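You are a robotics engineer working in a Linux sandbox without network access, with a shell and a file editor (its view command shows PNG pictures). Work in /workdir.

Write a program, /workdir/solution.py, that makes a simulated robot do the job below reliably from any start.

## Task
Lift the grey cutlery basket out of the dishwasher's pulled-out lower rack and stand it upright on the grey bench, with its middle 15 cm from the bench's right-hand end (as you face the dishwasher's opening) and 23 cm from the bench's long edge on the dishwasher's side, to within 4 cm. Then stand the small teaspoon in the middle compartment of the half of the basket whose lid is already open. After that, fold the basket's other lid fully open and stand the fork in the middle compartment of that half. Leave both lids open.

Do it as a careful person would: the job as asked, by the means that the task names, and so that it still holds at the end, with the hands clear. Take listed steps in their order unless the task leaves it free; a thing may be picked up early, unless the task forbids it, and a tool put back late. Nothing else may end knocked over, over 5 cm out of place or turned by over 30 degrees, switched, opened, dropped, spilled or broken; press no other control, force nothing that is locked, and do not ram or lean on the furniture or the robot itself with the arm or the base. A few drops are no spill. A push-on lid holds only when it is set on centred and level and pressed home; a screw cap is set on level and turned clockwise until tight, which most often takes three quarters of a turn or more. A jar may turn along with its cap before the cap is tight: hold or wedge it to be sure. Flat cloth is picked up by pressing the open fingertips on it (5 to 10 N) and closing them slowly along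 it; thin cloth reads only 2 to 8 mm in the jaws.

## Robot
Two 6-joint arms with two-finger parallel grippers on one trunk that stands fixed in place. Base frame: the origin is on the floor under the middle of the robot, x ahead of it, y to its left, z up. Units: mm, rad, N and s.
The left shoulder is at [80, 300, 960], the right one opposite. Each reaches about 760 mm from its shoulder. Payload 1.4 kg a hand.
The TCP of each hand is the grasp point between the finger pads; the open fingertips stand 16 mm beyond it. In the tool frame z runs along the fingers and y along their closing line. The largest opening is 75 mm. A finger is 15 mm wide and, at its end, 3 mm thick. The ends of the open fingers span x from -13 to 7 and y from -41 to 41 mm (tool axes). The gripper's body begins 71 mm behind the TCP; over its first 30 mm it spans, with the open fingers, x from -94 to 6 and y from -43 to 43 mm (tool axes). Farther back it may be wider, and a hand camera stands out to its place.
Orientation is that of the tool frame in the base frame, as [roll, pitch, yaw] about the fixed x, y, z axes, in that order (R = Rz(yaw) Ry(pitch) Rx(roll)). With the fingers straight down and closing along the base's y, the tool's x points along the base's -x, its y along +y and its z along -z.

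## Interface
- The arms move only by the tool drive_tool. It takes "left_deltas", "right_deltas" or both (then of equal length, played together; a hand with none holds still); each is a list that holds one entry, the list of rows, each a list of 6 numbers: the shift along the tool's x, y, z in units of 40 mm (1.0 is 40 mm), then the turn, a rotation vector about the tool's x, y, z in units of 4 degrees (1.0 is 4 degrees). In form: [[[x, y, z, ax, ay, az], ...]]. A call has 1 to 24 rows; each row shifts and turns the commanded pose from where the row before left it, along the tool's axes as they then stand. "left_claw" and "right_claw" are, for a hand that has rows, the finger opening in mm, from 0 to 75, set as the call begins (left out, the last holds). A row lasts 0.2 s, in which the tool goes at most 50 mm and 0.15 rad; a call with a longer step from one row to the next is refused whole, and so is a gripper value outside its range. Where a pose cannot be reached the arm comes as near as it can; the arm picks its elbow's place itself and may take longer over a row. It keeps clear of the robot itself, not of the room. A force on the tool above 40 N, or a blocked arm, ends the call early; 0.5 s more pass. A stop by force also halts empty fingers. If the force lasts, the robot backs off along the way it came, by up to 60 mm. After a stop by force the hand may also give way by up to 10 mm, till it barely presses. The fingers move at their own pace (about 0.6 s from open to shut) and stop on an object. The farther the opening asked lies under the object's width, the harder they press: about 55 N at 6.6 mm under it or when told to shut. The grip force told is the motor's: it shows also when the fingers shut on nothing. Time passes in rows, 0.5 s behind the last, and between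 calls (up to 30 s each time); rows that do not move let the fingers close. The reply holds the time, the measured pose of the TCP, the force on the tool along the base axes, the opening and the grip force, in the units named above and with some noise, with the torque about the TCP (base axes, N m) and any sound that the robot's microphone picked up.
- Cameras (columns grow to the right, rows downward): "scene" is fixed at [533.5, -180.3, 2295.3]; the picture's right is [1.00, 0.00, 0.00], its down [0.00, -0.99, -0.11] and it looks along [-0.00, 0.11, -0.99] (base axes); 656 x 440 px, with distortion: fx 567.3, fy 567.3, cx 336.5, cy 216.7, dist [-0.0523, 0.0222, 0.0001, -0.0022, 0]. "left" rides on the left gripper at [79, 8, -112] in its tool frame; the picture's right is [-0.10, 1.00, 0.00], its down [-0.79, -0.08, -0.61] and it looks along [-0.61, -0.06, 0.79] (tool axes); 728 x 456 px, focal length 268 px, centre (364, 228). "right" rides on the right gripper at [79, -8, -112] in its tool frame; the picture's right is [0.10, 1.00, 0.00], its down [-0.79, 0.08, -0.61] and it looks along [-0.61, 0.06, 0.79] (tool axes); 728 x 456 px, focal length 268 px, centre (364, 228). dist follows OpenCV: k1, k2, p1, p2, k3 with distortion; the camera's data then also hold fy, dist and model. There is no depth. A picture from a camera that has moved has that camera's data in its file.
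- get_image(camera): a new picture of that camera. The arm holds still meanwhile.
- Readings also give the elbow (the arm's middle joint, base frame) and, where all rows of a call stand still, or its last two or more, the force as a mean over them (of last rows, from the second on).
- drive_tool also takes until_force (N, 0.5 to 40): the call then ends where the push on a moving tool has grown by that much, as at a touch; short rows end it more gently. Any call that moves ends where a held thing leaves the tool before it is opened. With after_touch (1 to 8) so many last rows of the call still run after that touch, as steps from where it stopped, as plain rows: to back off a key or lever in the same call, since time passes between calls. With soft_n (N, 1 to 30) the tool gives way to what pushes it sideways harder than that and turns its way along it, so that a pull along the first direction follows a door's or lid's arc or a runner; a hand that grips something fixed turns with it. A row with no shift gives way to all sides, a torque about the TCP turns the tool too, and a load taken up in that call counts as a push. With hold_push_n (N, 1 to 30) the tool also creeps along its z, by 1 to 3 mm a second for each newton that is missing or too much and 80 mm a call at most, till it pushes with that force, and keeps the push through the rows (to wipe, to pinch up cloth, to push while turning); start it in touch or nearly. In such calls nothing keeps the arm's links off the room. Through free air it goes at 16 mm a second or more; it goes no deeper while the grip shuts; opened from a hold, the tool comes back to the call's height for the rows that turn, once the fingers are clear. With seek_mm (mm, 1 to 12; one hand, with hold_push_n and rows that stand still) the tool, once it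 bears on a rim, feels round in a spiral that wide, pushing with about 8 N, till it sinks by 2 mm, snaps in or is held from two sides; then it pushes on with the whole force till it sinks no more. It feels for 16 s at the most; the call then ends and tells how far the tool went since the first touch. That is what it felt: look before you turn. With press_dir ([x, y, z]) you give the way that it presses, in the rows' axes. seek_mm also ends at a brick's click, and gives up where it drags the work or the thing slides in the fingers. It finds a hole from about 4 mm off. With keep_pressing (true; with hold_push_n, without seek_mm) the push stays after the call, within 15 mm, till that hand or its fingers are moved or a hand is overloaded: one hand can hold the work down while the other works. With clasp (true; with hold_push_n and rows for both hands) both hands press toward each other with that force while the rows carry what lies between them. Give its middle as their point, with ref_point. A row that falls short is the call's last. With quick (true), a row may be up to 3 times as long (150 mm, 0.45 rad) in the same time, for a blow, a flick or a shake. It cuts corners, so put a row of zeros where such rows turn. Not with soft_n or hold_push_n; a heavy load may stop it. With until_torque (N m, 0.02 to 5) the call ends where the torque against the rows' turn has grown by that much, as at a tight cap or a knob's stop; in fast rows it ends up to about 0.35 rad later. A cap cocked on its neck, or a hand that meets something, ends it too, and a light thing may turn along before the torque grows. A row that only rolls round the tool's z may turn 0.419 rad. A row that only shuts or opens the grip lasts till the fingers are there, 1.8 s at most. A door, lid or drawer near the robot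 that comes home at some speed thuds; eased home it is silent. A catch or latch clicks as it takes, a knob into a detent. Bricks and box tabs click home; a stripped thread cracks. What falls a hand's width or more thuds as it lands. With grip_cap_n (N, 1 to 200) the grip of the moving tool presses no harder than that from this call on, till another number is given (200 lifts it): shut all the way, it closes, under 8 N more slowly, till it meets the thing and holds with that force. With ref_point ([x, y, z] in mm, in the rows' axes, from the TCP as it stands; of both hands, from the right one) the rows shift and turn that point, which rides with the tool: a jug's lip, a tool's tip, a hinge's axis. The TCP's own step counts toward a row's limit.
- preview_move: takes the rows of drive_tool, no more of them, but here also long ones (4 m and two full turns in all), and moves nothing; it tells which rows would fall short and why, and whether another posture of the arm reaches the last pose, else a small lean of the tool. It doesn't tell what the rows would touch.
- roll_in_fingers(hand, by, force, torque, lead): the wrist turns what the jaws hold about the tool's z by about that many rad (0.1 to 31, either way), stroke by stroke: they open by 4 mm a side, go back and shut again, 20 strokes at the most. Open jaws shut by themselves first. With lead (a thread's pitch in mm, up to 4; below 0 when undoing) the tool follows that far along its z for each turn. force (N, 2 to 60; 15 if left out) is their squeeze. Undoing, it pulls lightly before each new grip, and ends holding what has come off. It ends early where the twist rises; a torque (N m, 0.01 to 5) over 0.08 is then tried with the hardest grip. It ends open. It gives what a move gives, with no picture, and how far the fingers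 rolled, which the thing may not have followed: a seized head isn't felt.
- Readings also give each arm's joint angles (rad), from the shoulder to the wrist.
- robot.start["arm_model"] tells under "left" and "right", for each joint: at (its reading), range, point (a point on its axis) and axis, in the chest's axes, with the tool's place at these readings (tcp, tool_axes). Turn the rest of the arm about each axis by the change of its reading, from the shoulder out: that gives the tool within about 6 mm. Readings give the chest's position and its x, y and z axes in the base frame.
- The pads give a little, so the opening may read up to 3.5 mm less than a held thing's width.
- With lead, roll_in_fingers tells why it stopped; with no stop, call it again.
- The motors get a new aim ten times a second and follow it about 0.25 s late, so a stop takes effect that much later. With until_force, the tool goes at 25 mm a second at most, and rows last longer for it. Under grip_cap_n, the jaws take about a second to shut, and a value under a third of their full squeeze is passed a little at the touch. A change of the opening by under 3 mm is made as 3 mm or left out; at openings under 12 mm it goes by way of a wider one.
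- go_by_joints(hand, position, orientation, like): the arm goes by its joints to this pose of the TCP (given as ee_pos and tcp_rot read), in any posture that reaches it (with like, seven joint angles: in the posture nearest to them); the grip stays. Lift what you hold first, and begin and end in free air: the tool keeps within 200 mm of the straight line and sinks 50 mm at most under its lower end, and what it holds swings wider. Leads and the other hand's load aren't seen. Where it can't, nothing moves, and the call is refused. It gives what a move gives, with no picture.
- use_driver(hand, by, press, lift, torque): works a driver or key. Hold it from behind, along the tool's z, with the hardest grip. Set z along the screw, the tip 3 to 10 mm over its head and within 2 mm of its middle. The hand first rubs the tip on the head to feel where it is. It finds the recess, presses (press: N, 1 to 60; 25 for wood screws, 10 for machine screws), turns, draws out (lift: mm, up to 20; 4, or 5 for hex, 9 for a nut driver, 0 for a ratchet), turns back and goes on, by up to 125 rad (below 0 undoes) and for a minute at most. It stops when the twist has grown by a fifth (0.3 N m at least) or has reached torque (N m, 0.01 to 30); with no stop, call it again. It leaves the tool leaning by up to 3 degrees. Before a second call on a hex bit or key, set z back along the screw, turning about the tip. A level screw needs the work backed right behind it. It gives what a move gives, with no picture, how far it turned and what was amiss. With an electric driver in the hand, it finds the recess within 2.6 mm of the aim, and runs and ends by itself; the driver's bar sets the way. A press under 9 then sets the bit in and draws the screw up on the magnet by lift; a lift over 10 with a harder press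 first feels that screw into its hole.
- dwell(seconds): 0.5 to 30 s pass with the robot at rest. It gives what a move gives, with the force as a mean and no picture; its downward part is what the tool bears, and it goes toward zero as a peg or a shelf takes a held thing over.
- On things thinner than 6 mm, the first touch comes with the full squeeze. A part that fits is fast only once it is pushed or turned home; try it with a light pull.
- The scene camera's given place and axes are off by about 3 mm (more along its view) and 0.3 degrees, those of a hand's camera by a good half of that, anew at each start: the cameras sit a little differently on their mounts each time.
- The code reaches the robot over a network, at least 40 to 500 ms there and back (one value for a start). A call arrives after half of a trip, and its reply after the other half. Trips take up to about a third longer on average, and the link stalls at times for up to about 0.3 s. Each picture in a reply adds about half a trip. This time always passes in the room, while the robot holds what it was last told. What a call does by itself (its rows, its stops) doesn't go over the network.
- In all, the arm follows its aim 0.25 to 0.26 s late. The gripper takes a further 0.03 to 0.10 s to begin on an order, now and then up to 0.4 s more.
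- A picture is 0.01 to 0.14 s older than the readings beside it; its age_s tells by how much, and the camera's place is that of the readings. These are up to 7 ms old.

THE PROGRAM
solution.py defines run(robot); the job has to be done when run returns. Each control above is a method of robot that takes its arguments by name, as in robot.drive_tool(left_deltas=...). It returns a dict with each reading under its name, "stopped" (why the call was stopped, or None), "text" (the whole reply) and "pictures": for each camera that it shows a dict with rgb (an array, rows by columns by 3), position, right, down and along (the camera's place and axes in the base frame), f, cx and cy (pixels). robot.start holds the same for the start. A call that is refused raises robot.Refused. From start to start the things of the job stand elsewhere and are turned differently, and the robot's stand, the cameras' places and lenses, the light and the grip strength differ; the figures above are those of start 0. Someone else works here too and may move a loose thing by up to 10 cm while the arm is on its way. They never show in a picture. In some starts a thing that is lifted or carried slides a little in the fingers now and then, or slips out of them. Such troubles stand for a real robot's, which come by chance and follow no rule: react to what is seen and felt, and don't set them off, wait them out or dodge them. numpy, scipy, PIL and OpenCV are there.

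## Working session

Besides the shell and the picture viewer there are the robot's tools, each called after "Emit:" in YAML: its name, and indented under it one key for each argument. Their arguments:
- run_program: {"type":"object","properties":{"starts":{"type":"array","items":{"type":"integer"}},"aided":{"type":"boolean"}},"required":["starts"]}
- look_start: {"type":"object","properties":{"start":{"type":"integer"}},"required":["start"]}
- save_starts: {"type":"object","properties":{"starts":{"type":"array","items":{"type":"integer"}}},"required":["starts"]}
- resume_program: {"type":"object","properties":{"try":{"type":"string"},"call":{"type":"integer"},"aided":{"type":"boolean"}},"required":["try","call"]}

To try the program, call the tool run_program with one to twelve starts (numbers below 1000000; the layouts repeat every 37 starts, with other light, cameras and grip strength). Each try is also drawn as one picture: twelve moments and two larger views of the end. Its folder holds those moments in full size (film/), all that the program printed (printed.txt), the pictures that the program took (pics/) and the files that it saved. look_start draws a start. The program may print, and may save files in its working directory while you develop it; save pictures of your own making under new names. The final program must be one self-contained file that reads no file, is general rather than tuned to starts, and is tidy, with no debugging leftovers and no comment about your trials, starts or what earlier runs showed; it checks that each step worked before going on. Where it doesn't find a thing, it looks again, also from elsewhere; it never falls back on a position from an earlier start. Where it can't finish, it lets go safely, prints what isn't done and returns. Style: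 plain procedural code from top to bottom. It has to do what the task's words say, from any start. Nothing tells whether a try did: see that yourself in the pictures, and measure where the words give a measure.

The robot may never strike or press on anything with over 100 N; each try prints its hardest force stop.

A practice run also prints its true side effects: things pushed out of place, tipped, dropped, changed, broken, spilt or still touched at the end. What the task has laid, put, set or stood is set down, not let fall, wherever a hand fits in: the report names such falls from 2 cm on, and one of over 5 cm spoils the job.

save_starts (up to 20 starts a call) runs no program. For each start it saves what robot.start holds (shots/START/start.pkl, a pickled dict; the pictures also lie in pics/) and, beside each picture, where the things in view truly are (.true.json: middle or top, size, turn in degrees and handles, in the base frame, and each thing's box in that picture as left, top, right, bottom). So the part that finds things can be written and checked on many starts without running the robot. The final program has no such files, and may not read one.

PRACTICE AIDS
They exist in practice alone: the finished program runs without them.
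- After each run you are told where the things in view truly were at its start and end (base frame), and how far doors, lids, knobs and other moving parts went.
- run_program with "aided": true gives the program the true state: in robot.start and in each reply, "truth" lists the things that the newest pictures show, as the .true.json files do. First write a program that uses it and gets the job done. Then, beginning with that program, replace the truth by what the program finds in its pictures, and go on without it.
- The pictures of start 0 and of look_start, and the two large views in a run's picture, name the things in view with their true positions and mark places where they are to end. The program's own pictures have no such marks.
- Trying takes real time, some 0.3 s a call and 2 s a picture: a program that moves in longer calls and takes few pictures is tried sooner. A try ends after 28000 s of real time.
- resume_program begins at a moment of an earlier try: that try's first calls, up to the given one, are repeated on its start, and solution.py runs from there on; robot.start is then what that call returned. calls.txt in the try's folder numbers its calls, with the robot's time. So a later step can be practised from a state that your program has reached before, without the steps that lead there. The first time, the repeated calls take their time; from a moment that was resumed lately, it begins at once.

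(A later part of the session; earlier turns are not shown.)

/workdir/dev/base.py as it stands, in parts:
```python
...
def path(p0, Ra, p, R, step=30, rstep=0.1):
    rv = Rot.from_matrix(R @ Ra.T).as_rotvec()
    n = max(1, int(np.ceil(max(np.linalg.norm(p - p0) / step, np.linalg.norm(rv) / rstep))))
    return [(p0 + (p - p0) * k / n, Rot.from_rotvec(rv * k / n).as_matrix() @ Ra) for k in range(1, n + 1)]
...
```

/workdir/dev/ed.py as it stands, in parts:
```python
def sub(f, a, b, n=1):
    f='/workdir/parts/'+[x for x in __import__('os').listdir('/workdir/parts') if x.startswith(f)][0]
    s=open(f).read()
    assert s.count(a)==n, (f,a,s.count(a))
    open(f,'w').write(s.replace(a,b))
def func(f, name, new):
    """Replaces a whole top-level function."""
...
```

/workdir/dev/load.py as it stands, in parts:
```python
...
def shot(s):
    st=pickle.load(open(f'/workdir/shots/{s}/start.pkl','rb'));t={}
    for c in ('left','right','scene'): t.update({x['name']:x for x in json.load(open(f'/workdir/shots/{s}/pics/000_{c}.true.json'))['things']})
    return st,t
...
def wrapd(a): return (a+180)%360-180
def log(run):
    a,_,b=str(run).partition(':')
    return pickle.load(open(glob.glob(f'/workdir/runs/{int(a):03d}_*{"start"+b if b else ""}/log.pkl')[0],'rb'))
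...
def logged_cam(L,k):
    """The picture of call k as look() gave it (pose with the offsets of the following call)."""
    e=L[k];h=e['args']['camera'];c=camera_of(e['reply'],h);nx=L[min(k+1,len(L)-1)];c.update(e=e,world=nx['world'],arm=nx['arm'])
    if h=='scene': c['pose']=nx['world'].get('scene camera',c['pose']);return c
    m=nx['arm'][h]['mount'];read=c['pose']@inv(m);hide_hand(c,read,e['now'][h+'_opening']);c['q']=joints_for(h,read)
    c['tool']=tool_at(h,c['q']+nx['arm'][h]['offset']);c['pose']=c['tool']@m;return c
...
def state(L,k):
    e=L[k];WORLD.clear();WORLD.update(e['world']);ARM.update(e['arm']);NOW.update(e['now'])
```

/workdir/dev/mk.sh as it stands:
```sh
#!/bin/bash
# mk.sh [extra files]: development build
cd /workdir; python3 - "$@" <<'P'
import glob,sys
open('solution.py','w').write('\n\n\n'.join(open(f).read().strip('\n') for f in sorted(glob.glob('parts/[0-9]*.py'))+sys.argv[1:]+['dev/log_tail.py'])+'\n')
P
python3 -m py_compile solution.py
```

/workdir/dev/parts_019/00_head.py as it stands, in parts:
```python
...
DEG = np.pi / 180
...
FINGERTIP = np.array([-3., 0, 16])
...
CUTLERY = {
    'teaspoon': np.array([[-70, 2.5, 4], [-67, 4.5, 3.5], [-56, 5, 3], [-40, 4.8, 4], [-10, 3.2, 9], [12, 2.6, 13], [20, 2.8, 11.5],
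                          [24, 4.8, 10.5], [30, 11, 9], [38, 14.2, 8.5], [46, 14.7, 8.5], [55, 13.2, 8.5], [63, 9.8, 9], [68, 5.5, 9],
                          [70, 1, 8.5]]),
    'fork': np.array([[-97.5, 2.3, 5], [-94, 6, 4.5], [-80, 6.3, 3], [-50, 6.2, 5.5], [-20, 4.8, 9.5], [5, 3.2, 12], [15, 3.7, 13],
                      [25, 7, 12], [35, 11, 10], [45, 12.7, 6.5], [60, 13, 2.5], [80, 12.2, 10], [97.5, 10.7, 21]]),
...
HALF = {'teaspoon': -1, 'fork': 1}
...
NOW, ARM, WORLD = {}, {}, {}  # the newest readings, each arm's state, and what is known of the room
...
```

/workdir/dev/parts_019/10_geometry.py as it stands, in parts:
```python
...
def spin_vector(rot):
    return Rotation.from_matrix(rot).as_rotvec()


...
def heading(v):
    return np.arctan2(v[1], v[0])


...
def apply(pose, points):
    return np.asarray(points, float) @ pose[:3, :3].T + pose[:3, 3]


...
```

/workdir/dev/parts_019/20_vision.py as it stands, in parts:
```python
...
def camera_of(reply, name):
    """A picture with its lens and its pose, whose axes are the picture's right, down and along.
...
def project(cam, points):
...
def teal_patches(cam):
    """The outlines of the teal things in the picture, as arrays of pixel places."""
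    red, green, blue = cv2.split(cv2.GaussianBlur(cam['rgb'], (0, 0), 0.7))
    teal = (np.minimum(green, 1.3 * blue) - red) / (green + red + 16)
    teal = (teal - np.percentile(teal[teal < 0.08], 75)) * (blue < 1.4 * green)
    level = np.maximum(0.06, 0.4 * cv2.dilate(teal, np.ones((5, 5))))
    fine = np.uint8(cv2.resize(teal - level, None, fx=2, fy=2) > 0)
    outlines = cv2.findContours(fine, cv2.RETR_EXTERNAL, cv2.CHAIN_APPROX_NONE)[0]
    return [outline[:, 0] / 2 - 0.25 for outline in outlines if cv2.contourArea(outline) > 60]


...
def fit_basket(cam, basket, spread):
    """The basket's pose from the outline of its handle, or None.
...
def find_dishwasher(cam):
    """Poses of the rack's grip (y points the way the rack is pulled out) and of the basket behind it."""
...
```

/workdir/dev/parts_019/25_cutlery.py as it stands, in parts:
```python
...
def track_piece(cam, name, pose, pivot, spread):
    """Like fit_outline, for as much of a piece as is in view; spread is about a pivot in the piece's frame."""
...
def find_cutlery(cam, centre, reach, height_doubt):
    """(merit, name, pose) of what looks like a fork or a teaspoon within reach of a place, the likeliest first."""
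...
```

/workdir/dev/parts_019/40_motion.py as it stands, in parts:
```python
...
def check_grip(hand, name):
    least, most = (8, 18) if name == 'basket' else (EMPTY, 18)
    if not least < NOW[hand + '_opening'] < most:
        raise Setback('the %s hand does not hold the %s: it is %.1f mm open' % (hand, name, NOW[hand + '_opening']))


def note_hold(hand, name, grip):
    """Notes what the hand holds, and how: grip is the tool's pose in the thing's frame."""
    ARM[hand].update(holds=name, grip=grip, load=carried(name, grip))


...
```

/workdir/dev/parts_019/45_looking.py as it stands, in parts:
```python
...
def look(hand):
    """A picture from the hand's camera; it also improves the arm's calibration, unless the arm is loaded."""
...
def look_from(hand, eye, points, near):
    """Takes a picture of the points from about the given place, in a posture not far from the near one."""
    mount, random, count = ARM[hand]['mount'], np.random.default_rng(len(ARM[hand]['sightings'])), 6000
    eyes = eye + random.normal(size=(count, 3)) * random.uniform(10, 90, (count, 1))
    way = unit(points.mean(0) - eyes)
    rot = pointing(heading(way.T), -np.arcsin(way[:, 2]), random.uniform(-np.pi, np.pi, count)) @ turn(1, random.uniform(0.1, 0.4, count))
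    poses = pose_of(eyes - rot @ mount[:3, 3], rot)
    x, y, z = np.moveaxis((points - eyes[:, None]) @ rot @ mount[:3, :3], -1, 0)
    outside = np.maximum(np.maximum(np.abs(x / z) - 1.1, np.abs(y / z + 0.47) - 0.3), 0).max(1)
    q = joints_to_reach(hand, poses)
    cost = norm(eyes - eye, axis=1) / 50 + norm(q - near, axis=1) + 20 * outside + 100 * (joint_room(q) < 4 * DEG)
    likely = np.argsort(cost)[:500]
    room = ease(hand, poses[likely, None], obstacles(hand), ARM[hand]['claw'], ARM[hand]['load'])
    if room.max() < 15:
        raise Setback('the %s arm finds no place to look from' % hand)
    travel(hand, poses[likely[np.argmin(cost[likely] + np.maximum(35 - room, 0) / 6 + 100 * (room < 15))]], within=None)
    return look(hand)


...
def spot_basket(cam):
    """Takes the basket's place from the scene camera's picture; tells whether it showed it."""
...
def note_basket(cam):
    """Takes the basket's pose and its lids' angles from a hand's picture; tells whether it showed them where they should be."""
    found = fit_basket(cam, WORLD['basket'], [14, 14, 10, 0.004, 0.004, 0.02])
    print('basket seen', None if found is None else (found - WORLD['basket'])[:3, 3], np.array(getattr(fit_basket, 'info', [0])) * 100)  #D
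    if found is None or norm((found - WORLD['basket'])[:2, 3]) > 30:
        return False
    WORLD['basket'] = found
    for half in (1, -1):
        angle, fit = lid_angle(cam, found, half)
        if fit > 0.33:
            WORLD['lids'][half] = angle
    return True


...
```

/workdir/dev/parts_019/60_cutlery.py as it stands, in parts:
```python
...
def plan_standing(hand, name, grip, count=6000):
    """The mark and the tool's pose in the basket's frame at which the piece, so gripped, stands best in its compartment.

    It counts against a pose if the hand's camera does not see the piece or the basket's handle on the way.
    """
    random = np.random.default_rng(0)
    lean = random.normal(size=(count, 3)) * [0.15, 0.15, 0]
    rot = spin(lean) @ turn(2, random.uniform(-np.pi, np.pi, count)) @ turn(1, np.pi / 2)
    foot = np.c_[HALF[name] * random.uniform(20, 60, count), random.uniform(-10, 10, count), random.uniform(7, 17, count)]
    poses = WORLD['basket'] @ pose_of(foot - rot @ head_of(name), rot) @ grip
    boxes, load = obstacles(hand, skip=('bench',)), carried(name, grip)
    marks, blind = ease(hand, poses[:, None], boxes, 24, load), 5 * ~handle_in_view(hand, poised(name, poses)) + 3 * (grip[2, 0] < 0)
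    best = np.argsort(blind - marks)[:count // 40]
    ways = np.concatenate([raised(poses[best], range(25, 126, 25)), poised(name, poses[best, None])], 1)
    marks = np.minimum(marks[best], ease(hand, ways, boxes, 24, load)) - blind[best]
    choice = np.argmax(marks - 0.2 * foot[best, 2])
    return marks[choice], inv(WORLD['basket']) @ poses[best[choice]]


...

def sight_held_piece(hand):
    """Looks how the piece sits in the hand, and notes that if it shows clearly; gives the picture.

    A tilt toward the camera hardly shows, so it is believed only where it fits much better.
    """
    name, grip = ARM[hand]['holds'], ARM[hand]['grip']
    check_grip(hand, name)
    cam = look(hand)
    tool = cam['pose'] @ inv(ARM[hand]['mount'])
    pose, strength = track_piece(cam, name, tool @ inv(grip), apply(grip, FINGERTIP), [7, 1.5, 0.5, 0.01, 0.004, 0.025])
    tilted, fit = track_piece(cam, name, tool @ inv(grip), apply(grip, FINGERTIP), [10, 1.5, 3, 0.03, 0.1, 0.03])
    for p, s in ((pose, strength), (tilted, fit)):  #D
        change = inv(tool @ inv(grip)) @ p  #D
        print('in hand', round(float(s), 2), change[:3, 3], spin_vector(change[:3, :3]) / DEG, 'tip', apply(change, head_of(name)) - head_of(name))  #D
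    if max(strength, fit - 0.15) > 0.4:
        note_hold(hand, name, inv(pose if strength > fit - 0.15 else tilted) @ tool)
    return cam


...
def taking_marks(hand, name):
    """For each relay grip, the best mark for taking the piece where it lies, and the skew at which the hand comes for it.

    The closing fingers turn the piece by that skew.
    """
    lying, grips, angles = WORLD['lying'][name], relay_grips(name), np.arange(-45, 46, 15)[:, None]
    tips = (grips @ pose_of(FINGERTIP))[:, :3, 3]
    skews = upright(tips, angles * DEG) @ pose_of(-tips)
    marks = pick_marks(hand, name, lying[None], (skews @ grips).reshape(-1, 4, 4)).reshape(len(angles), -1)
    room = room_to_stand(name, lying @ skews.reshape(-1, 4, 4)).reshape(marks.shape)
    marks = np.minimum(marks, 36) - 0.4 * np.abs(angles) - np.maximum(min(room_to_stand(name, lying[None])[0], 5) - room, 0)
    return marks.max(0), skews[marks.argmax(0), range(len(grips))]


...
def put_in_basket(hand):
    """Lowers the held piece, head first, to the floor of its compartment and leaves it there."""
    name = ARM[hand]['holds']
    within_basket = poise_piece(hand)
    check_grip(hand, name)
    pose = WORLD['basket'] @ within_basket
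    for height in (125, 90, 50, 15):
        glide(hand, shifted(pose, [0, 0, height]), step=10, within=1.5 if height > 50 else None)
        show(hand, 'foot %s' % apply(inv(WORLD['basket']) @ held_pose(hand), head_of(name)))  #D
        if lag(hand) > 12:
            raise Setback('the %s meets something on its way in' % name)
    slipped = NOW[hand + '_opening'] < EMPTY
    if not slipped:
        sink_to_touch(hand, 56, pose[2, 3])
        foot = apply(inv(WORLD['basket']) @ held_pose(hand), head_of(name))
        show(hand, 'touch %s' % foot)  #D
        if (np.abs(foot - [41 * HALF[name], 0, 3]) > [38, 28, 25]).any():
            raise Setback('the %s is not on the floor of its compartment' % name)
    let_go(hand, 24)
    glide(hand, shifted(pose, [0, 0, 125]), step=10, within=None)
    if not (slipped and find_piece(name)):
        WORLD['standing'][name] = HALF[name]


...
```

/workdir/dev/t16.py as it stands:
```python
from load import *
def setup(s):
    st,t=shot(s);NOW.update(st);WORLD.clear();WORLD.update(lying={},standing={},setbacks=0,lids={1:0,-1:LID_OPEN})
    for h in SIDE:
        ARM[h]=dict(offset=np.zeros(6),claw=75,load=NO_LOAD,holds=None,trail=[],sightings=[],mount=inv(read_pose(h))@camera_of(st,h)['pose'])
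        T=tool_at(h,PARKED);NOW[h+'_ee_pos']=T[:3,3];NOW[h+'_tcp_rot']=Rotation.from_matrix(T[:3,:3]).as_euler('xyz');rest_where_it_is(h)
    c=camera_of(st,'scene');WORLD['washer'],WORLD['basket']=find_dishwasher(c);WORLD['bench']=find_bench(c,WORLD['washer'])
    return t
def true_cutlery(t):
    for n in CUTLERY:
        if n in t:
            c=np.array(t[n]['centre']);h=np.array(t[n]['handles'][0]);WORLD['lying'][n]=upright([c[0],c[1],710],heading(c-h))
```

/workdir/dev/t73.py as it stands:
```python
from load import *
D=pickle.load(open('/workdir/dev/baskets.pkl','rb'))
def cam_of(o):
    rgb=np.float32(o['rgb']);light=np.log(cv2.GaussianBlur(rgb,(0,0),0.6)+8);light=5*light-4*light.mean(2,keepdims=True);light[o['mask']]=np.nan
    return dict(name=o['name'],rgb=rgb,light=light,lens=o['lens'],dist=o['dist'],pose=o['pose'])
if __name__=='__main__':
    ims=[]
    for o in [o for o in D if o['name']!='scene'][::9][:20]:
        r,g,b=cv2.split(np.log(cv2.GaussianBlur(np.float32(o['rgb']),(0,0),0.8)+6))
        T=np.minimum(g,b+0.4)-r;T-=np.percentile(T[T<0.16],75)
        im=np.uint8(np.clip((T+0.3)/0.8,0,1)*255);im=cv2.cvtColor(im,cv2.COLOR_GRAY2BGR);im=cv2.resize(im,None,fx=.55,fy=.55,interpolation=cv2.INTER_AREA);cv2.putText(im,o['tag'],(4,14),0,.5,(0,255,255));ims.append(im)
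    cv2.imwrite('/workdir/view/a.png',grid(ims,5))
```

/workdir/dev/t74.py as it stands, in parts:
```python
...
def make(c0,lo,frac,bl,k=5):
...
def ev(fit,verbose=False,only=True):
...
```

```bash
cd /workdir; grep -H -B2 "touch \[" runs/01[5-9]*/printed.txt | grep -v "^--" | sed 's/runs\///;s/\/printed.txt//' | cut -c1-170
```

```text
015_start5-257 foot [-38.9   3.7  59.7] l t 459.7 p [346.5 -29.7 892.8] err [-0.   1.4 -0.8] [-0.1 -0.2 -0.1] F [2.5, -2.5, 0.9] open 8.2
015_start5-258 foot [-37.5   3.7  26.3] l t 461.2 p [345.9 -30.9 859.3] err [-0.6  0.2  0.7] [-0.2 -0.4 -0.1] F [0.4, -0.1, 1.7] open 8.2
015_start5:265 touch [-34.8   7.9   3.6] l t 467.9 p [348.2 -33.3 836.3] err [ 1.7 -2.3  5.8] [-0.8 -0.9 -0.2] F [0.1, -0.6, 2.8] open 8.2
016_start12-149 foot [-41.6  -1.8  68.2] l t 247.0 p [ 385.1 -112.6  918.1] err [0.3 0.  2.6] [-0.2  0.   0.1] F [2.0, -2.0, 1.8] open 7.7
016_start12-150 foot [-41.7  -2.7  32.5] l t 248.4 p [ 384.7 -112.8  882.4] err [-0.1 -0.2  1.9] [-0.1  0.1  0.1] F [-0.5, -0.8, 2.1] open 7.7
016_start12:161 touch [-39.9   1.5  -5.7] l t 256.8 p [ 387.2 -114.3  844.1] err [ 2.4 -1.7  7.7] [-0.8 -0.5  0.2] F [-0.1, 1.3, 3.6] open 7.7
017_start0-91 foot [-52.4   1.1  68.3] l t 178.5 p [346.   14.5 912. ] err [ 1.3 -0.3  2.5] [-0.2 -0.3  0.2] F [0.3, -0.5, 2.4] open 7.8
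017_start0-92 foot [-52.2   0.5  32.6] l t 180.2 p [345.7  14.2 876.3] err [ 1.1 -0.6  1.8] [-0.1 -0.2  0.2] F [0.5, 0.2, 2.0] open 7.8
017_start0:102 touch [-50.1   4.3  -3.9] l t 190.0 p [347.8  12.4 839.8] err [ 3.2 -2.4  5.3] [-0.7 -0.7  0. ] F [0.6, 0.8, 3.8] open 7.8
017_start12-151 foot [-51.   -1.   61.3] l t 256.1 p [385.  -47.3 907.9] err [-1.7  0.4  2.7] [-0.1 -0.3  0. ] F [-2.8, 1.1, 2.2] open 7.7
017_start12-152 foot [-50.6  -1.2  25.9] l t 257.5 p [385.  -47.8 872.5] err [-1.7 -0.2  2.2] [-0.1 -0.3 -0. ] F [-0.6, -0.7, 1.3] open 7.7
017_start12:161 touch [-48.5   0.5  -6. ] l t 264.4 p [385.6 -49.7 840.6] err [-1.1 -2.1  6.4] [-0.5 -0.6 -0.2] F [-0.1, 0.1, 2.6] open 7.7
017_start12-347 foot [56.2 -6.9 62.6] l t 590.0 p [ 331.2 -131.1  926.6] err [ 0.7 -0.2 -0.1] [ 0.1 -0.2 -0. ] F [-0.9, -0.6, 2.6] open 9.4
017_start12-348 foot [54.9 -7.4 27.6] l t 591.4 p [ 330.9 -129.6  891.6] err [ 0.4  1.2 -0.1] [-0.1 -0.3  0.3] F [-1.7, -0.6, 1.1] open 9.4
017_start12:356 touch [55.6 -5.4  3.8] l t 597.5 p [ 331.3 -129.3  867.4] err [0.8 1.5 7.8] [-0.7 -0.8  0.6] F [-2.2, 3.7, 4.8] open 9.4
017_start5-213 foot [-51.3  -0.1  65.4] l t 378.0 p [349.5 -44.7 905.6] err [-0.4 -1.3  0.7] [-0.2 -0.1  0. ] F [-0.8, 1.8, 3.8] open 7.7
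017_start5-214 foot [-51.1   0.6  29.8] l t 379.5 p [350.  -45.2 870.1] err [ 0.2 -1.8  0.2] [-0.2 -0.1  0.1] F [-3.0, 2.3, 2.3] open 7.7
017_start5:224 touch [-47.8   5.7  -2.6] l t 388.9 p [351.9 -48.2 837.7] err [ 2.  -4.8  7.7] [-1.2 -0.7  0. ] F [-0.8, 2.3, 4.4] open 7.7
017_start5-443 foot [52.9  5.2 61.4] r t 822.1 p [ 314.  -153.1  955.3] err [ 2.8 -0.3  2.6] [ 0.   0.1 -0.4] F [-2.1, 0.7, 1.4] open 10.3
017_start5-444 foot [52.5  5.4 26. ] r t 823.7 p [ 313.9 -152.9  919.8] err [ 2.7 -0.1  2.2] [ 0.   0.  -0.5] F [0.1, -1.5, 1.3] open 10.3
017_start5:449 touch [47.7  4.2 11.4] r t 828.5 p [ 315.  -152.   904.8] err [3.8 0.8 7.1] [ 1.3  0.1 -0.3] F [-0.1, -0.8, 3.3] open 10.3
018_start0-90 foot [-37.4   0.9  60.7] l t 177.3 p [338.1   8.7 896.7] err [-0.9 -0.9  1.2] [ 0.1  0.  -0. ] F [-2.0, 1.5, 1.8] open 7.8
018_start0-91 foot [-38.    1.1  24.8] l t 178.8 p [338.7   9.3 860.9] err [-0.3 -0.3  0.4] [0.1 0.1 0. ] F [2.1, -0.9, 1.4] open 7.8
018_start0:98 touch [-35.5   1.3   2.1] l t 185.7 p [338.1   7.5 838. ] err [-0.9 -2.1  5.5] [-0.2  0.   0. ] F [1.3, 0.6, 4.0] open 7.8
018_start0-230 foot [57.8  2.3 60. ] r t 439.6 p [319.5 -87.9 937.9] err [1.6 0.5 0.1] [-0.1  0.4 -0. ] F [-0.7, 0.2, 0.9] open 9.9
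018_start0-231 foot [57.8  2.7 24.6] r t 441.2 p [319.5 -88.1 902.6] err [ 1.6  0.3 -0.3] [-0.1  0.3 -0. ] F [-1.2, 0.0, 3.9] open 9.9
018_start0:237 touch [49.6  4.6  7.5] r t 447.3 p [321.3 -85.1 885.5] err [3.3 3.4 6.7] [ 1.5 -0.4  0.4] F [0.0, -0.2, 4.7] open 9.9
018_start8-181 foot [-52.2  -1.4  66.7] l t 316.2 p [356.3   6.4 897.8] err [0.2 0.4 0.7] [-0.1  0.4  0.2] F [1.7, -1.4, 2.1] open 7.5
018_start8-182 foot [-51.8  -0.9  33. ] l t 317.6 p [356.8   5.7 864.1] err [ 0.7 -0.3  2. ] [-0.1  0.4  0.2] F [1.9, -0.6, 1.4] open 7.5
018_start8:190 touch [-48.9  -0.    6.6] l t 323.8 p [357.    3.8 837.7] err [ 0.9 -2.2  7.6] [-0.7  0.4 -0. ] F [0.8, -0.8, 3.5] open 7.5
018_start8-304 foot [57.8 -1.9 56.2] r t 523.3 p [313.3 -94.1 924.7] err [-0.4 -0.4 -0.9] [-0.   0.4 -0. ] F [-0.6, 0.1, 3.2] open 9.5
018_start8-305 foot [57.6 -1.1 20.7] r t 524.7 p [314.  -94.1 889.2] err [ 0.4 -0.4 -1.4] [-0.   0.4 -0.1] F [-0.5, -0.4, 3.0] open 9.5
018_start8:311 touch [49.3  4.4  4.7] r t 529.4 p [316.9 -90.9 873.2] err [3.2 2.8 6.6] [ 1.2 -1.3  0.8] F [-0.2, -0.3, 4.7] open 9.5
019_start13-211 foot [-50.9   3.8  64.8] l t 428.1 p [345.4 -44.7 899.8] err [ 0.4 -0.8  5.3] [ 0.  -0.3  0.3] F [-0.5, 1.3, 1.4] open 8.2
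019_start13-212 foot [-50.6   3.2  29.7] l t 429.9 p [345.2 -45.  864.7] err [ 0.1 -1.1  5.2] [ 0.1 -0.2  0.2] F [0.1, -0.3, 1.5] open 8.2
019_start13:220 touch [-48.    8.3   3.2] l t 439.0 p [347.9 -47.1 838.1] err [ 2.9 -3.1 10.6] [-0.8 -1.   0.3] F [2.0, -1.4, 2.6] open 8.2
019_start13-319 foot [62.5 -4.3 54.6] r t 637.2 p [ 312.9 -151.2  928.4] err [-2.2 -2.1 -2.5] [-0.8  1.  -0.7] F [0.1, -0.8, 1.9] open 9.1
019_start13-320 foot [61.6 -2.8 21.3] r t 639.0 p [ 314.1 -150.9  895.1] err [-1.  -1.8 -0.8] [-0.7  0.9 -0.8] F [-1.4, -0.3, 4.2] open 9.1
019_start13:333 touch [ 47.1   9.9 -19.5] r t 654.0 p [ 322.3 -145.2  854. ] err [ 7.2  3.9 10.1] [ 1.1 -1.8 -0.1] F [-1.6, -0.9, 6.4] open 9.1
019_start21-126 foot [-46.8   3.7  67. ] l t 199.5 p [340.1  24.6 894.8] err [ 0.5 -0.7  0.5] [ 0.1 -0.1 -0. ] F [0.3, 0.1, 2.6] open 7.1
019_start21-127 foot [-46.8   1.7  32.3] l t 200.9 p [338.4  24.9 860.1] err [-1.2 -0.4  0.8] [ 0.1 -0.1 -0. ] F [0.7, -0.1, 1.9] open 7.1
019_start21:136 touch [-41.4  11.5   4.5] l t 207.9 p [343.6  20.6 831.8] err [ 4.  -4.7  8.5] [-1.3 -1.6 -0.1] F [1.3, -1.2, 2.9] open 7.1
019_start21-230 foot [55.6 -0.6 60.4] r t 359.3 p [306.5 -81.3 942.7] err [-0.   0.9  3.3] [ 0.2 -0.1 -0. ] F [-0.8, -0.4, 2.6] open 9.2
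019_start21-231 foot [50.4  0.8 28.4] r t 360.7 p [308.2 -79.1 910.7] err [1.7 3.1 6.3] [ 1.1 -0.3  0.2] F [-0.4, 0.0, 1.7] open 9.2
019_start21:243 touch [ 42.7   6.  -14.4] r t 370.1 p [311.5 -75.2 867.7] err [ 5.   7.  11.3] [ 2.  -1.6  0.4] F [-0.9, -1.7, 5.7] open 9.2
019_start30-130 foot [-43.2  -3.   63.9] l t 213.9 p [322.8  -5.  918.8] err [-0.9  0.3  1. ] [ 0.2 -0.2  0.1] F [-1.2, 3.9, 2.2] open 7.8
019_start30-131 foot [-42.3  -3.   29.4] l t 215.3 p [322.9  -5.9 884.4] err [-0.8 -0.7  1.6] [ 0.2 -0.2  0.1] F [0.0, 0.5, 2.8] open 7.8
019_start30:141 touch [-35.9   4.1  -4. ] l t 223.5 p [326.9 -10.2 850.8] err [ 3.2 -4.9  7.9] [-1.  -1.3  0.1] F [-0.5, 0.8, 3.9] open 7.8
019_start30-305 foot [56.  -5.1 58.4] r t 529.3 p [296.8 -92.5 942.7] err [-0.5 -1.6 -1.4] [-0.4  0.1 -0.2] F [-1.5, -0.4, 1.7] open 10.4
019_start30-306 foot [55.5 -5.  23.6] r t 530.7 p [297.  -91.8 908. ] err [-0.3 -0.9 -1.2] [-0.5  0.1 -0.2] F [-1.1, 0.3, 2.1] open 10.4
019_start30:311 touch [46.3  3.6 11.7] r t 535.0 p [302.5 -87.2 895.3] err [5.1 3.8 6.2] [ 0.6 -1.2 -0.3] F [-0.9, 0.7, 3.1] open 10.4
```

```bash
cd /workdir; export OMP_NUM_THREADS=1 OPENBLAS_NUM_THREADS=1; cat > dev/t78.py <<'E'
from load import *
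st,L=log('19:30');k=248;state(L,k);c=logged_cam(L,k);p=WORLD['lying']['fork']
print([(round(m,2),n,q[:3,3]) for m,n,q in find_cutlery(c,p[:3,3],130,7)],p[:3,3])
print(project(c,apply(p,CUTLERY['fork'][[0,-1]]*[1,0,1])))
E
python3 dev/t78.py; ls dev | tr '\n' ' '
```

```text
[(np.float64(0.21), 'teaspoon', array([436.4, 203.3, 722. ])), (np.float64(0.04), 'fork', array([341.3, 199.7, 710.1])), (np.float64(0.01), 'fork', array([505.7, 117.6, 715.3]))] [435.4 203.5 703.4]
[[357.9 226.8]
 [364.9 -28.7]]
a1.py a2.py a3.py a4.py base.py baskets.pkl c008.pkl cams007.pkl cut.pkl e1.py e2.py e3.py e4.py e5.py ed.py fake.py fit007.pkl hfit.py kin0.py load.py log_tail.py mk.sh mont.py parts_013 parts_015 parts_016 parts_019 r008.pkl t1.py t10.py t11.py t12.py t13.py t14.py t15.py t16.py t17.py t18.py t19.py t2.py t20.py t21.py t22.py t23.py t24.py t25.py t26.py t27.py t28.py t29.py t3.py t30.py t31.py t32.py t33.py t34.py t35.py t36.py t37.py t38.py t39.py t4.py t40.py t41.py t42.py t43.py t44.py t45.py t46.py t5.py t50.py t51.py t52.py t53.py t54.py t6.py t60.py t61.py t62.py t63.py t64.py t65.py t66.py t67.py t7.py t70.py t71.py t72.py t73.py t74.py t75.py t76.py t77.py t78.py t8.py t9.py tab.py track_cases.pkl v1.py v2.py v3.py v4.py v5.py v6.py v7.py v8.py viz.py vp.py 
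```

```bash
cd /workdir; export OMP_NUM_THREADS=1 OPENBLAS_NUM_THREADS=1; cat > dev/t79.py <<'E'
from t74 import *
import t74
def scene_eval():
    rows=[]
    for o in D[::3]:
        if o['name']!='scene' or o['tilt']>1 or 'look_from_above' not in o['where']: continue
        c=cam_of(o);WORLD.update(basket=o['prior']);load.floor_under=lambda p: 710 if abs(o['true'][2,3]-710)<5 else 837
        ok=load.spot_basket(c);B=WORLD['basket'];rows.append(np.r_[(B-o['true'])[:2,3],wrapd((heading(B[:,0])-heading(o['true'][:,0]))/DEG)] if ok else [np.nan]*3)
    rows=np.array(rows);print('logged',len(rows),'fail',np.isnan(rows[:,0]).sum(),np.nanmean(rows,0),np.nanstd(rows,0),np.nanmax(np.abs(rows),0))
    rows=[]
    for s in sorted(int(p.split('/')[-1]) for p in glob.glob('/workdir/shots/*')):
        st,t=shot(s);f=load.find_dishwasher(camera_of(st,'scene'));b=t['cutlery basket'];r=t.get('steel dishwasher lower rack')
        if f is None: print('none',s);continue
        rows.append(np.r_[f[1][:2,3]-b['centre'][:2],wrapd(heading(f[1][:,0])/DEG-b['yaw']),f[0][:2,3]-r['handles'][0][:2]])
    rows=np.array(rows);print('shots',len(rows),rows.mean(0),rows.std(0),np.abs(rows).max(0))
scene_eval()
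for seg in ((6,.12,.3,.4),(6,.12,.4,.4),(8,.12,.35,.3)):
    load.teal_patches=make(*seg);print(seg);scene_eval()
E
python3 dev/t79.py
```

```text
logged 72 fail 0 [0.2 2.7 0. ] [1.9 3.9 0.3] [5.1 9.7 0.9]Traceback (most recent call last):
  File "/workdir/dev/t79.py", line 16, in <module>
    scene_eval()
    ~~~~~~~~~~^^
  File "/workdir/dev/t79.py", line 14, in scene_eval
    rows.append(np.r_[f[1][:2,3]-b['centre'][:2],wrapd(heading(f[1][:,0])/DEG-b['yaw']),f[0][:2,3]-r['handles'][0][:2]])
                                                                                                   ~^^^^^^^^^^^
TypeError: 'NoneType' object is not subscriptable
```

```bash
cd /workdir; export OMP_NUM_THREADS=1 OPENBLAS_NUM_THREADS=1; sed -i "s/,f\[0\]\[:2,3\]-r\['handles'\]\[0\]\[:2\]\])/,apply(inv(upright(b['centre'],b['yaw']*DEG)),f[0][:3,3])[:2]*[1,1]])/" dev/t79.py; python3 dev/t79.py; ls shots | wc -l
```

```text
logged 72 fail 0 [0.2 2.7 0. ] [1.9 3.9 0.3] [5.1 9.7 0.9]
shots 37 [   0.6   -0.    -0.   -31.9 -163.8] [5.1 4.8 0.3 5.4 5.4] [ 13.1  11.    0.6  44.8 174.2]
(6, 0.12, 0.3, 0.4)
logged 72 fail 0 [-0.1  2.6 -0.1] [1.9 3.9 0.3] [5.3 9.7 0.8]
shots 37 [   0.5   -0.1    0.1  -31.7 -163.9] [5.1 4.9 0.2 5.3 5.6] [ 13.3  11.3   0.5  44.3 173.3]
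(6, 0.12, 0.4, 0.4)
logged 72 fail 0 [0.1 2.7 0. ] [1.9 3.9 0.3] [5.1 9.7 0.9]
shots 37 [   0.6    0.    -0.   -32.  -163.9] [5.1 4.8 0.3 5.4 5.4] [ 13.2  10.9   0.5  45.1 174.2]
(8, 0.12, 0.35, 0.3)
logged 72 fail 0 [-0.1  2.7 -0. ] [2.  3.9 0.3] [5.3 9.8 0.8]
shots 37 [   0.5   -0.1    0.   -31.8 -164. ] [5.1 4.8 0.2 5.4 5.6] [ 13.2  11.2   0.5  44.6 174.2]
37
```

```bash
cd /workdir; export OMP_NUM_THREADS=1 OPENBLAS_NUM_THREADS=1; cat > dev/t80.py <<'E'
from t74 import *
f=lambda c,p: load.fit_basket(c,p,[14,14,10,0.004,0.004,0.02])
a=ev(f,False,False);load.teal_patches=make(6,.12,.3,.4);b=ev(f,False,False)
H=[o for o in D if o['name']!='scene']
for o,x,y in zip(H,a,b):
    if not np.abs(x-y).max()<3: print(o['tag'],o['where'][0],x,y)
E
python3 dev/t80.py; cat dev/ed.py
```

```text
fail 2 mean [-0.3 -0.7 -0.6] sd [5.  3.  4.5] max [24.3 10.2 16.8]
fail 1 mean [-0.2 -0.7 -0.6] sd [4.3 3.  4.3] max [17.9 10.2 12.6]
16:12/64 measure_basket [nan nan nan] [nan nan nan]
17:12/53 measure_basket [ 1.6 -3.  -3.8] [-6.1 -6.5 -6.9]
17:12/139 measure_basket [14.2 -0.7 -0.2] [ 5.1 -2.5 -1.4]
18:8/300 stand_piece [nan nan nan] [-1.3  0.2 -5.2]
19:21/122 put_in_basket [-1.  -1.3  4.8] [ 5.  -0.6  6.5]
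19:30/218 measure_basket [24.3  5.9  8.3] [16.3  2.   1.8]
19:30/290 measure_basket [ 6.3 -4.4 -2.1] [ 2.5 -0.8 -5.9]
19:30/296 put_in_basket [-13.7   0.7 -16.8] [ -5.6  -8.6 -11.5]
19:30/318 measure_basket [-4.7 -1.8 -5. ] [ 0.8  0.3 -2.1]
def sub(f, a, b, n=1):
    f='/workdir/parts/'+[x for x in __import__('os').listdir('/workdir/parts') if x.startswith(f)][0]
    s=open(f).read()
    assert s.count(a)==n, (f,a,s.count(a))
    open(f,'w').write(s.replace(a,b))
def func(f, name, new):
    """Replaces a whole top-level function."""
    import re
    f='/workdir/parts/'+[x for x in __import__('os').listdir('/workdir/parts') if x.startswith(f)][0]
    s=open(f).read()
    m=re.search(r'^def %s\(.*?(?=\n\n\n|\Z)'%name,s,re.S|re.M);assert m,name
    t=s[:m.start()]+new.strip('\n')+s[m.end():] if new.strip() else s[:m.start()]+s[m.end():].lstrip('\n')
    open(f,'w').write(t.rstrip('\n')+'\n')
```

```bash
cd /workdir; export OMP_NUM_THREADS=1 OPENBLAS_NUM_THREADS=1; python3 - <<'E'
import sys;sys.path.insert(0,'dev')
from ed import *
sub('20','''    red, green, blue = cv2.split(cv2.GaussianBlur(cam['rgb'], (0, 0), 0.7))
    teal = (np.minimum(green, 1.3 * blue) - red) / (green + red + 16)
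    teal = (teal - np.percentile(teal[teal < 0.08], 75)) * (blue < 1.4 * green)
    level = np.maximum(0.06, 0.4 * cv2.dilate(teal, np.ones((5, 5))))
''','''    red, green, blue = cv2.split(np.log(cv2.GaussianBlur(cam['rgb'], (0, 0), 0.7) + 6))
    teal = np.minimum(green, blue + 0.4) - red
    teal = (teal - np.percentile(teal[teal < 0.16], 75)) * (blue < green + 0.34)
    level = np.maximum(0.12, 0.3 * cv2.dilate(teal, np.ones((5, 5))))
''')
func('60','sight_held_piece','''
def sight_held_piece(hand):
    """Looks how the piece sits in the hand, and notes that if it shows clearly; gives the picture."""
    name, grip = ARM[hand]['holds'], ARM[hand]['grip']
    check_grip(hand, name)
    cam = look(hand)
    tool = cam['pose'] @ inv(ARM[hand]['mount'])
    pose, strength = track_piece(cam, name, tool @ inv(grip), apply(grip, FINGERTIP), [7, 1.5, 0.5, 0.01, 0.004, 0.025])
    change = inv(tool @ inv(grip)) @ pose  #D
    print('in hand', round(float(strength), 2), change[:3, 3], spin_vector(change[:3, :3]) / DEG)  #D
    if strength > 0.4:
        note_hold(hand, name, inv(pose) @ tool)
    return cam
''')
sub('60','''    It counts against a pose if the hand's camera does not see the piece or the basket's handle on the way.
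''','''    The head is aimed at the outer part of the compartment, because it tends to droop inward in the fingers.
    It counts against a pose if the hand's camera does not see the piece or the basket's handle on the way.
''')
sub('60',"random.uniform(20, 60, count)","random.uniform(44, 58, count)")
sub('60',"(np.abs(foot - [41 * HALF[name], 0, 3]) > [38, 28, 25]).any()","(np.abs(foot - [41 * HALF[name], 0, 7]) > [38, 28, 19]).any()")
sub('60',"marks = np.minimum(marks, 36) - 0.4 * np.abs(angles) - np","marks = np.minimum(marks, np.where(angles, 11, 36)) - 0.1 * np.abs(angles) - np")
sub('60',"    The closing fingers turn the piece by that skew.","    The closing fingers turn the piece by that skew and may roll it over, so a skew never gets a good mark.")
sub('45',"+ 20 * outside +","+ 50 * outside +")
sub('45',"[:2, 3]) > 30:","[:2, 3]) > 35:")
E
cat dev/t35.py; (timeout 550 python3 dev/t35.py 13 21 30 8 > /tmp/a.txt &  timeout 550 python3 dev/t35.py 12 16 25 17 > /tmp/b.txt; wait); cat /tmp/a.txt /tmp/b.txt | cut -c1-200
```

```text
from t16 import *
def pick_up(*a): pass
import t16,load
def _lay(hand,place): WORLD['lying'][_lay.name]=place
def _pick(hand,name,hold,skew=None): _lay.name=name
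def _put(hand): WORLD['standing'][_lay.name]=HALF[_lay.name];WORLD['lying'].pop(_lay.name);print('  in by',hand)
G=make_room.__globals__;G.update(pick_up=_pick,lay_down=_lay,put_in_basket=_put,place_basket=lambda:None)
for s in map(int,sys.argv[1:]):
    t=setup(s);true_cutlery(t);t0=time.time();print('== start',s)
    try:
        WORLD['stand']=supposing({'lying':{}},plan_stand)
        for n in list(WORLD['lying']): make_room(n)
        hand,grip,stand=plan_carry()
        WORLD['basket']=WORLD['stand'];print(' time %.1f'%(time.time()-t0),'lid %.1f %s'%plan_lid(1)[:2])
        stand_piece('teaspoon');WORLD['lids'][1]=LID_OPEN;stand_piece('fork');print(' time %.1f'%(time.time()-t0))
    except Setback as e: print('SETBACK',e)
== start 13
stand [338.3 -87.3 710. ] -104.9 worth 24.029052734375 24.029052734375 5
room for teaspoon 9.5 9.5
room for fork 36.0 36.0
carry right [-57.   0.   0.] 1.0 6.0 [338.3 -87.3 710. ] -104.9 23.0401611328125
 time 2.1 lid 32.7 right
teaspoon options 11l56/-48 10l64/-48 [-205.2 -205.2]
relay teaspoon 9.5 left [474.8 223.9 710. ] -79.90000000000003 [-0.4  0.  -0.9] 14.999999999999998
teaspoon options 11l56/-48 10l64/-48 [30. 30.]
  in by left
fork options 13r64/-72 13r56/-72 13r56/-56 13r64/-56 10r74/-56 10r56/-72u 10r48/-72u 10r56/-56u 10r48/-56u [-205.2 -205.2 -205.2 -205.2 -205.2 -205.2 -205.2 -205.2 -205.2]
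relay fork 36.0 left [294.7 238.6 710. ] 125.10000000000001 [ 0.  0. -1.] 0.0
fork options 13r64/-72 13r56/-72 13r56/-56 13r64/-56 10r74/-56 10r56/-72u 10r48/-72u 10r56/-56u 10r48/-56u [30.  24.7 26.9 30.  28.3 30.  26.6 30.  30. ]
  in by right
 time 15.4
== start 21
stand [328.8 -36.3 710. ] -104.70000000000002 worth 21.467075668470198 21.467075668470198 5
room for teaspoon 36.0 36.0
room for fork 36.0 36.0
carry right [-56.8  -5.    0. ] 1.0 6.0 [328.8 -36.3 710. ] -104.70000000000002 22.51954601226405
 time 2.5 lid 46.6 right
teaspoon options 11l56/-48 10l64/-48 [-205.2    1.1]
relay teaspoon 36.0 left [479.8 226.2 710. ] -84.80000000000001 [ 0.  0. -1.] 0.0
teaspoon options 11l56/-48 10l64/-48 [30. 30.]
  in by left
fork options 13r56/-72 13r56/-56 13r64/-72 13r64/-56 10r74/-56 10r56/-72u 10r48/-72u 10r56/-56u 10r48/-56u [-135.5 -139.2 -133.9 -137.4 -138.   -46.9  -46.2  -48.6  -47.9]
relay fork 13.250152587890625 left [299.7 270.6 710. ] 120.2 [-0.7  0.  -0.7] 0.0
fork options 13r56/-72 13r56/-56 13r64/-72 13r64/-56 10r74/-56 10r56/-72u 10r48/-72u 10r56/-56u 10r48/-56u [   1.7    7.8   13.3    7.9 -205.2   -0.2   -2.5 -205.2    8.8]
  in by right
 time 15.2
== start 30
stand [333.7 -28.5 710. ] -105.29999999999997 worth 24.255889892578125 24.255889892578125 6
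room for teaspoon 21.267303466796875 12.65814208984375
early relay teaspoon 21.267303466796875 left [603.9 265.6 710. ] 29.599999999999998 [ 0.7  0.  -0.7] 0.0
room for fork 36.0 36.0
carry right [-56.8  -5.    0. ] 1.0 6.0 [333.7 -28.5 710. ] -105.29999999999997 23.09962413726405
 time 3.4 lid 29.4 right
teaspoon options 11l56/-48 10l64/-48 [-74.1 -72.8]
relay teaspoon 36.0 left [588.9 265.7 710. ] -70.39999999999998 [ 0.1  0.  -1. ] 0.0
teaspoon options 11l56/-48 10l64/-48 [30. 30.]
  in by left
fork options 13r56/-72 13r56/-56 13r64/-56 13r64/-72 10r74/-56 10r56/-72u 10r48/-72u 10r56/-56u 10r48/-56u [-205.2 -205.2 -205.2 -205.2 -205.2 -205.2 -205.2 -205.2 -205.2]
relay fork 26.286751076061215 left [423.4 191.8 710. ] -5.400000000000006 [ 0.  0. -1.] 0.0
fork options 13r56/-72 13r56/-56 13r64/-56 13r64/-72 10r74/-56 10r56/-72u 10r48/-72u 10r56/-56u 10r48/-56u [  18.6   26.3 -205.2   -6.8 -205.2 -205.2   -0.8 -205.2 -205.2]
  in by right
 time 14.7
== start 8
stand [331.3 -27.8 710. ] -105.1 worth 24.040434218410837 24.040434218410837 5
room for teaspoon 11.3292236328125 11.3292236328125
room for fork 36.0 1.2324395179748535
early relay fork 36.0 left [364.1 208.1 710. ] 59.800000000000004 [-0.3  0.  -1. ] 0.0
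carry right [-56.8  -5.    0. ] 1.0 6.0 [331.3 -27.8 710. ] -105.1 22.6674341958578
 time 3.0 lid 29.3 right
teaspoon options 11l56/-48 10l64/-48 [-115.7 -114.4]
relay teaspoon 11.3292236328125 left [574.2 222.4 710. ] -75.20000000000002 [ 0.1  0.  -1. ] 0.0
teaspoon options 11l56/-48 10l64/-48 [30. 30.]
  in by left
fork options 13r56/-72 13r56/-56 13r64/-56 13r64/-72 10r74/-56 10r56/-72u 10r48/-72u 10r56/-56u 10r48/-56u [-218.6 -218.7 -218.6 -218.5 -218.6  -48.2  -46.4  -50.6  -50.6]
relay fork 19.935840606689453 left [424.1 192.9 710. ] -5.199999999999996 [-0.4  0.  -0.9] 0.0
fork options 13r56/-72 13r56/-56 13r64/-56 13r64/-72 10r74/-56 10r56/-72u 10r48/-72u 10r56/-56u 10r48/-56u [  18.8   24.5 -205.2  -11.2 -205.2 -205.2   -4.4 -205.2 -205.2]
  in by right
 time 14.0
== start 12
stand [376.5 -86.8 710. ] -104.9 worth 20.041188382095527 20.041188382095527 5
room for teaspoon 36.0 36.0
room for fork 36.0 36.0
carry right [-57.   0.   0.] 1.0 3.0 [376.5 -86.8 710. ] -104.9 22.96124267578125
 time 2.3 lid 27.8 right
teaspoon options 12l56/-48 10l64/-48 [-44.4 -52.7]
relay teaspoon 36.0 left [517.  175.4 710. ] -99.9 [-0.7  0.  -0.7] 0.0
teaspoon options 12l56/-48 10l64/-48 [30. 30.]
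  in by left
fork options 13r56/-72 13r56/-56 13r64/-56 10r64/-72 10r74/-56 10r56/-72u 10r48/-72u 10r56/-56u 10r48/-56u [-205.2 -205.2 -205.2 -205.2 -205.2 -205.2 -205.2 -205.2 -205.2]
relay fork 23.747554779052734 left [336.9 235.1 710. ] 120.09999999999998 [ 0.  0. -1.] 0.0
fork options 13r56/-72 13r56/-56 13r64/-56 10r64/-72 10r74/-56 10r56/-72u 10r48/-72u 10r56/-56u 10r48/-56u [  11.8   14.3   23.7   23.7 -205.2   12.1    9.2  -29.4   20.5]
  in by right
 time 13.6
== start 16
stand [385. -84. 710.] -105.29999999999997 worth 21.172882080078125 21.172882080078125 5
room for teaspoon 36.0 36.0
room for fork 36.0 11.771644592285156
early relay fork 36.0 left [478.3 147.5 710. ] -150.3 [-0.4  0.  -0.9] 0.0
carry right [-57.   0.   0.] 1.0 3.0 [385. -84. 710.] -105.29999999999997 22.9560546875
 time 3.7 lid 27.4 right
teaspoon options 12l56/-48 10l64/-48 [-9.4  4.6]
relay teaspoon 36.0 left [388.9 268.  710. ] -80.30000000000003 [ 0.  0. -1.] 0.0
teaspoon options 12l56/-48 10l64/-48 [30. 30.]
  in by left
fork options 13r64/-72 13r56/-72 13r56/-56 13r64/-56 10r74/-56 10r56/-72u 10r48/-72u 10r56/-56u 10r48/-56u [-205.2 -205.2 -205.2 -205.2 -205.2 -205.2 -205.2 -205.2 -205.2]
relay fork 36.0 left [478.3 147.5 710. ] -90.30000000000001 [ 0.  0. -1.] 0.0
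fork options 13r64/-72 13r56/-72 13r56/-56 13r64/-56 10r74/-56 10r56/-72u 10r48/-72u 10r56/-56u 10r48/-56u [-205.2 -205.2 -205.2 -205.2 -205.2 -205.2 -205.2 -205.2 -205.2]
relay fork 36.0 left [433.1 117.8 710. ] -20.299999999999994 [ 0.  0. -1.] 0.0
fork options 13r64/-72 13r56/-72 13r56/-56 13r64/-56 10r74/-56 10r56/-72u 10r48/-72u 10r56/-56u 10r48/-56u [30.  30.  30.  30.  28.  30.  30.  29.4 30. ]
  in by right
 time 25.1
== start 25
stand [332.2 -25.4 710. ] -105.19999999999997 worth 23.061798095703125 23.061798095703125 5
room for teaspoon 36.0 36.0
room for fork 36.0 9.5
early relay fork 36.0 left [305.1 210.7 710. ] 59.800000000000004 [-0.4  0.  -0.9] 0.0
carry right [-56.8  -5.    0. ] 1.0 6.0 [332.2 -25.4 710. ] -105.19999999999997 22.4959254067953
 time 3.1 lid 30.9 right
teaspoon options 11l56/-48 10l64/-48 [-205.2 -205.2]
relay teaspoon 36.0 left [485.5 315.  710. ] -80.2 [-0.6  0.  -0.8] 0.0
teaspoon options 11l56/-48 10l64/-48 [30. 30.]
  in by left
fork options 13r56/-72 13r56/-56 13r64/-56 13r64/-72 10r74/-56 10r56/-72u 10r48/-72u 10r48/-56u [-200.9 -201.8 -201.2 -200.3 -201.2    0.9  -12.4   -9.4]
relay fork 19.88800048828125 left [410.1 195.3 710. ] -5.199999999999996 [-0.3  0.  -1. ] 0.0
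fork options 13r56/-72 13r56/-56 13r64/-56 13r64/-72 10r74/-56 10r56/-72u 10r48/-72u 10r48/-56u [  10.7   19.9  -35.    -0.4 -205.2 -205.2    1.1  -19.1]
  in by right
 time 14.3
== start 17
stand [333.6 -32.3 710. ] -104.70000000000002 worth 24.19363407089429 24.19363407089429 6
room for teaspoon 36.0 36.0
room for fork 25.715744018554688 6.5
early relay fork 25.715744018554688 left [305.1 203.7 710. ] 90.1 [-0.6  0.  -0.8] 0.0
carry right [-57.   0.   0.] 1.0 6.0 [333.6 -32.3 710. ] -104.70000000000002 23.24554443359375
 time 3.5 lid 48.6 right
teaspoon options 11l56/-48 10l64/-48 [30. 30.]
  in by left
fork options 13r56/-72 13r56/-56 13r64/-56 13r64/-72 10r74/-56 10r56/-72u 10r48/-72u 10r56/-56u 10r48/-56u [-100.9 -105.8 -103.8  -99.2 -104.9  -32.2  -34.9  -36.4  -30.1]
relay fork 17.535175323486328 left [425.2 188.9 710. ] -4.900000000000015 [-0.4  0.  -0.9] 0.0
fork options 13r56/-72 13r56/-56 13r64/-56 13r64/-72 10r74/-56 10r56/-72u 10r48/-72u 10r56/-56u 10r48/-56u [  19.2   28.1    2.    18.2 -205.2 -205.2   12.7 -205.2    6.9]
  in by right
 time 10.6
```

```bash
cd /workdir; dev/mk.sh
```

```text
(no output)
```

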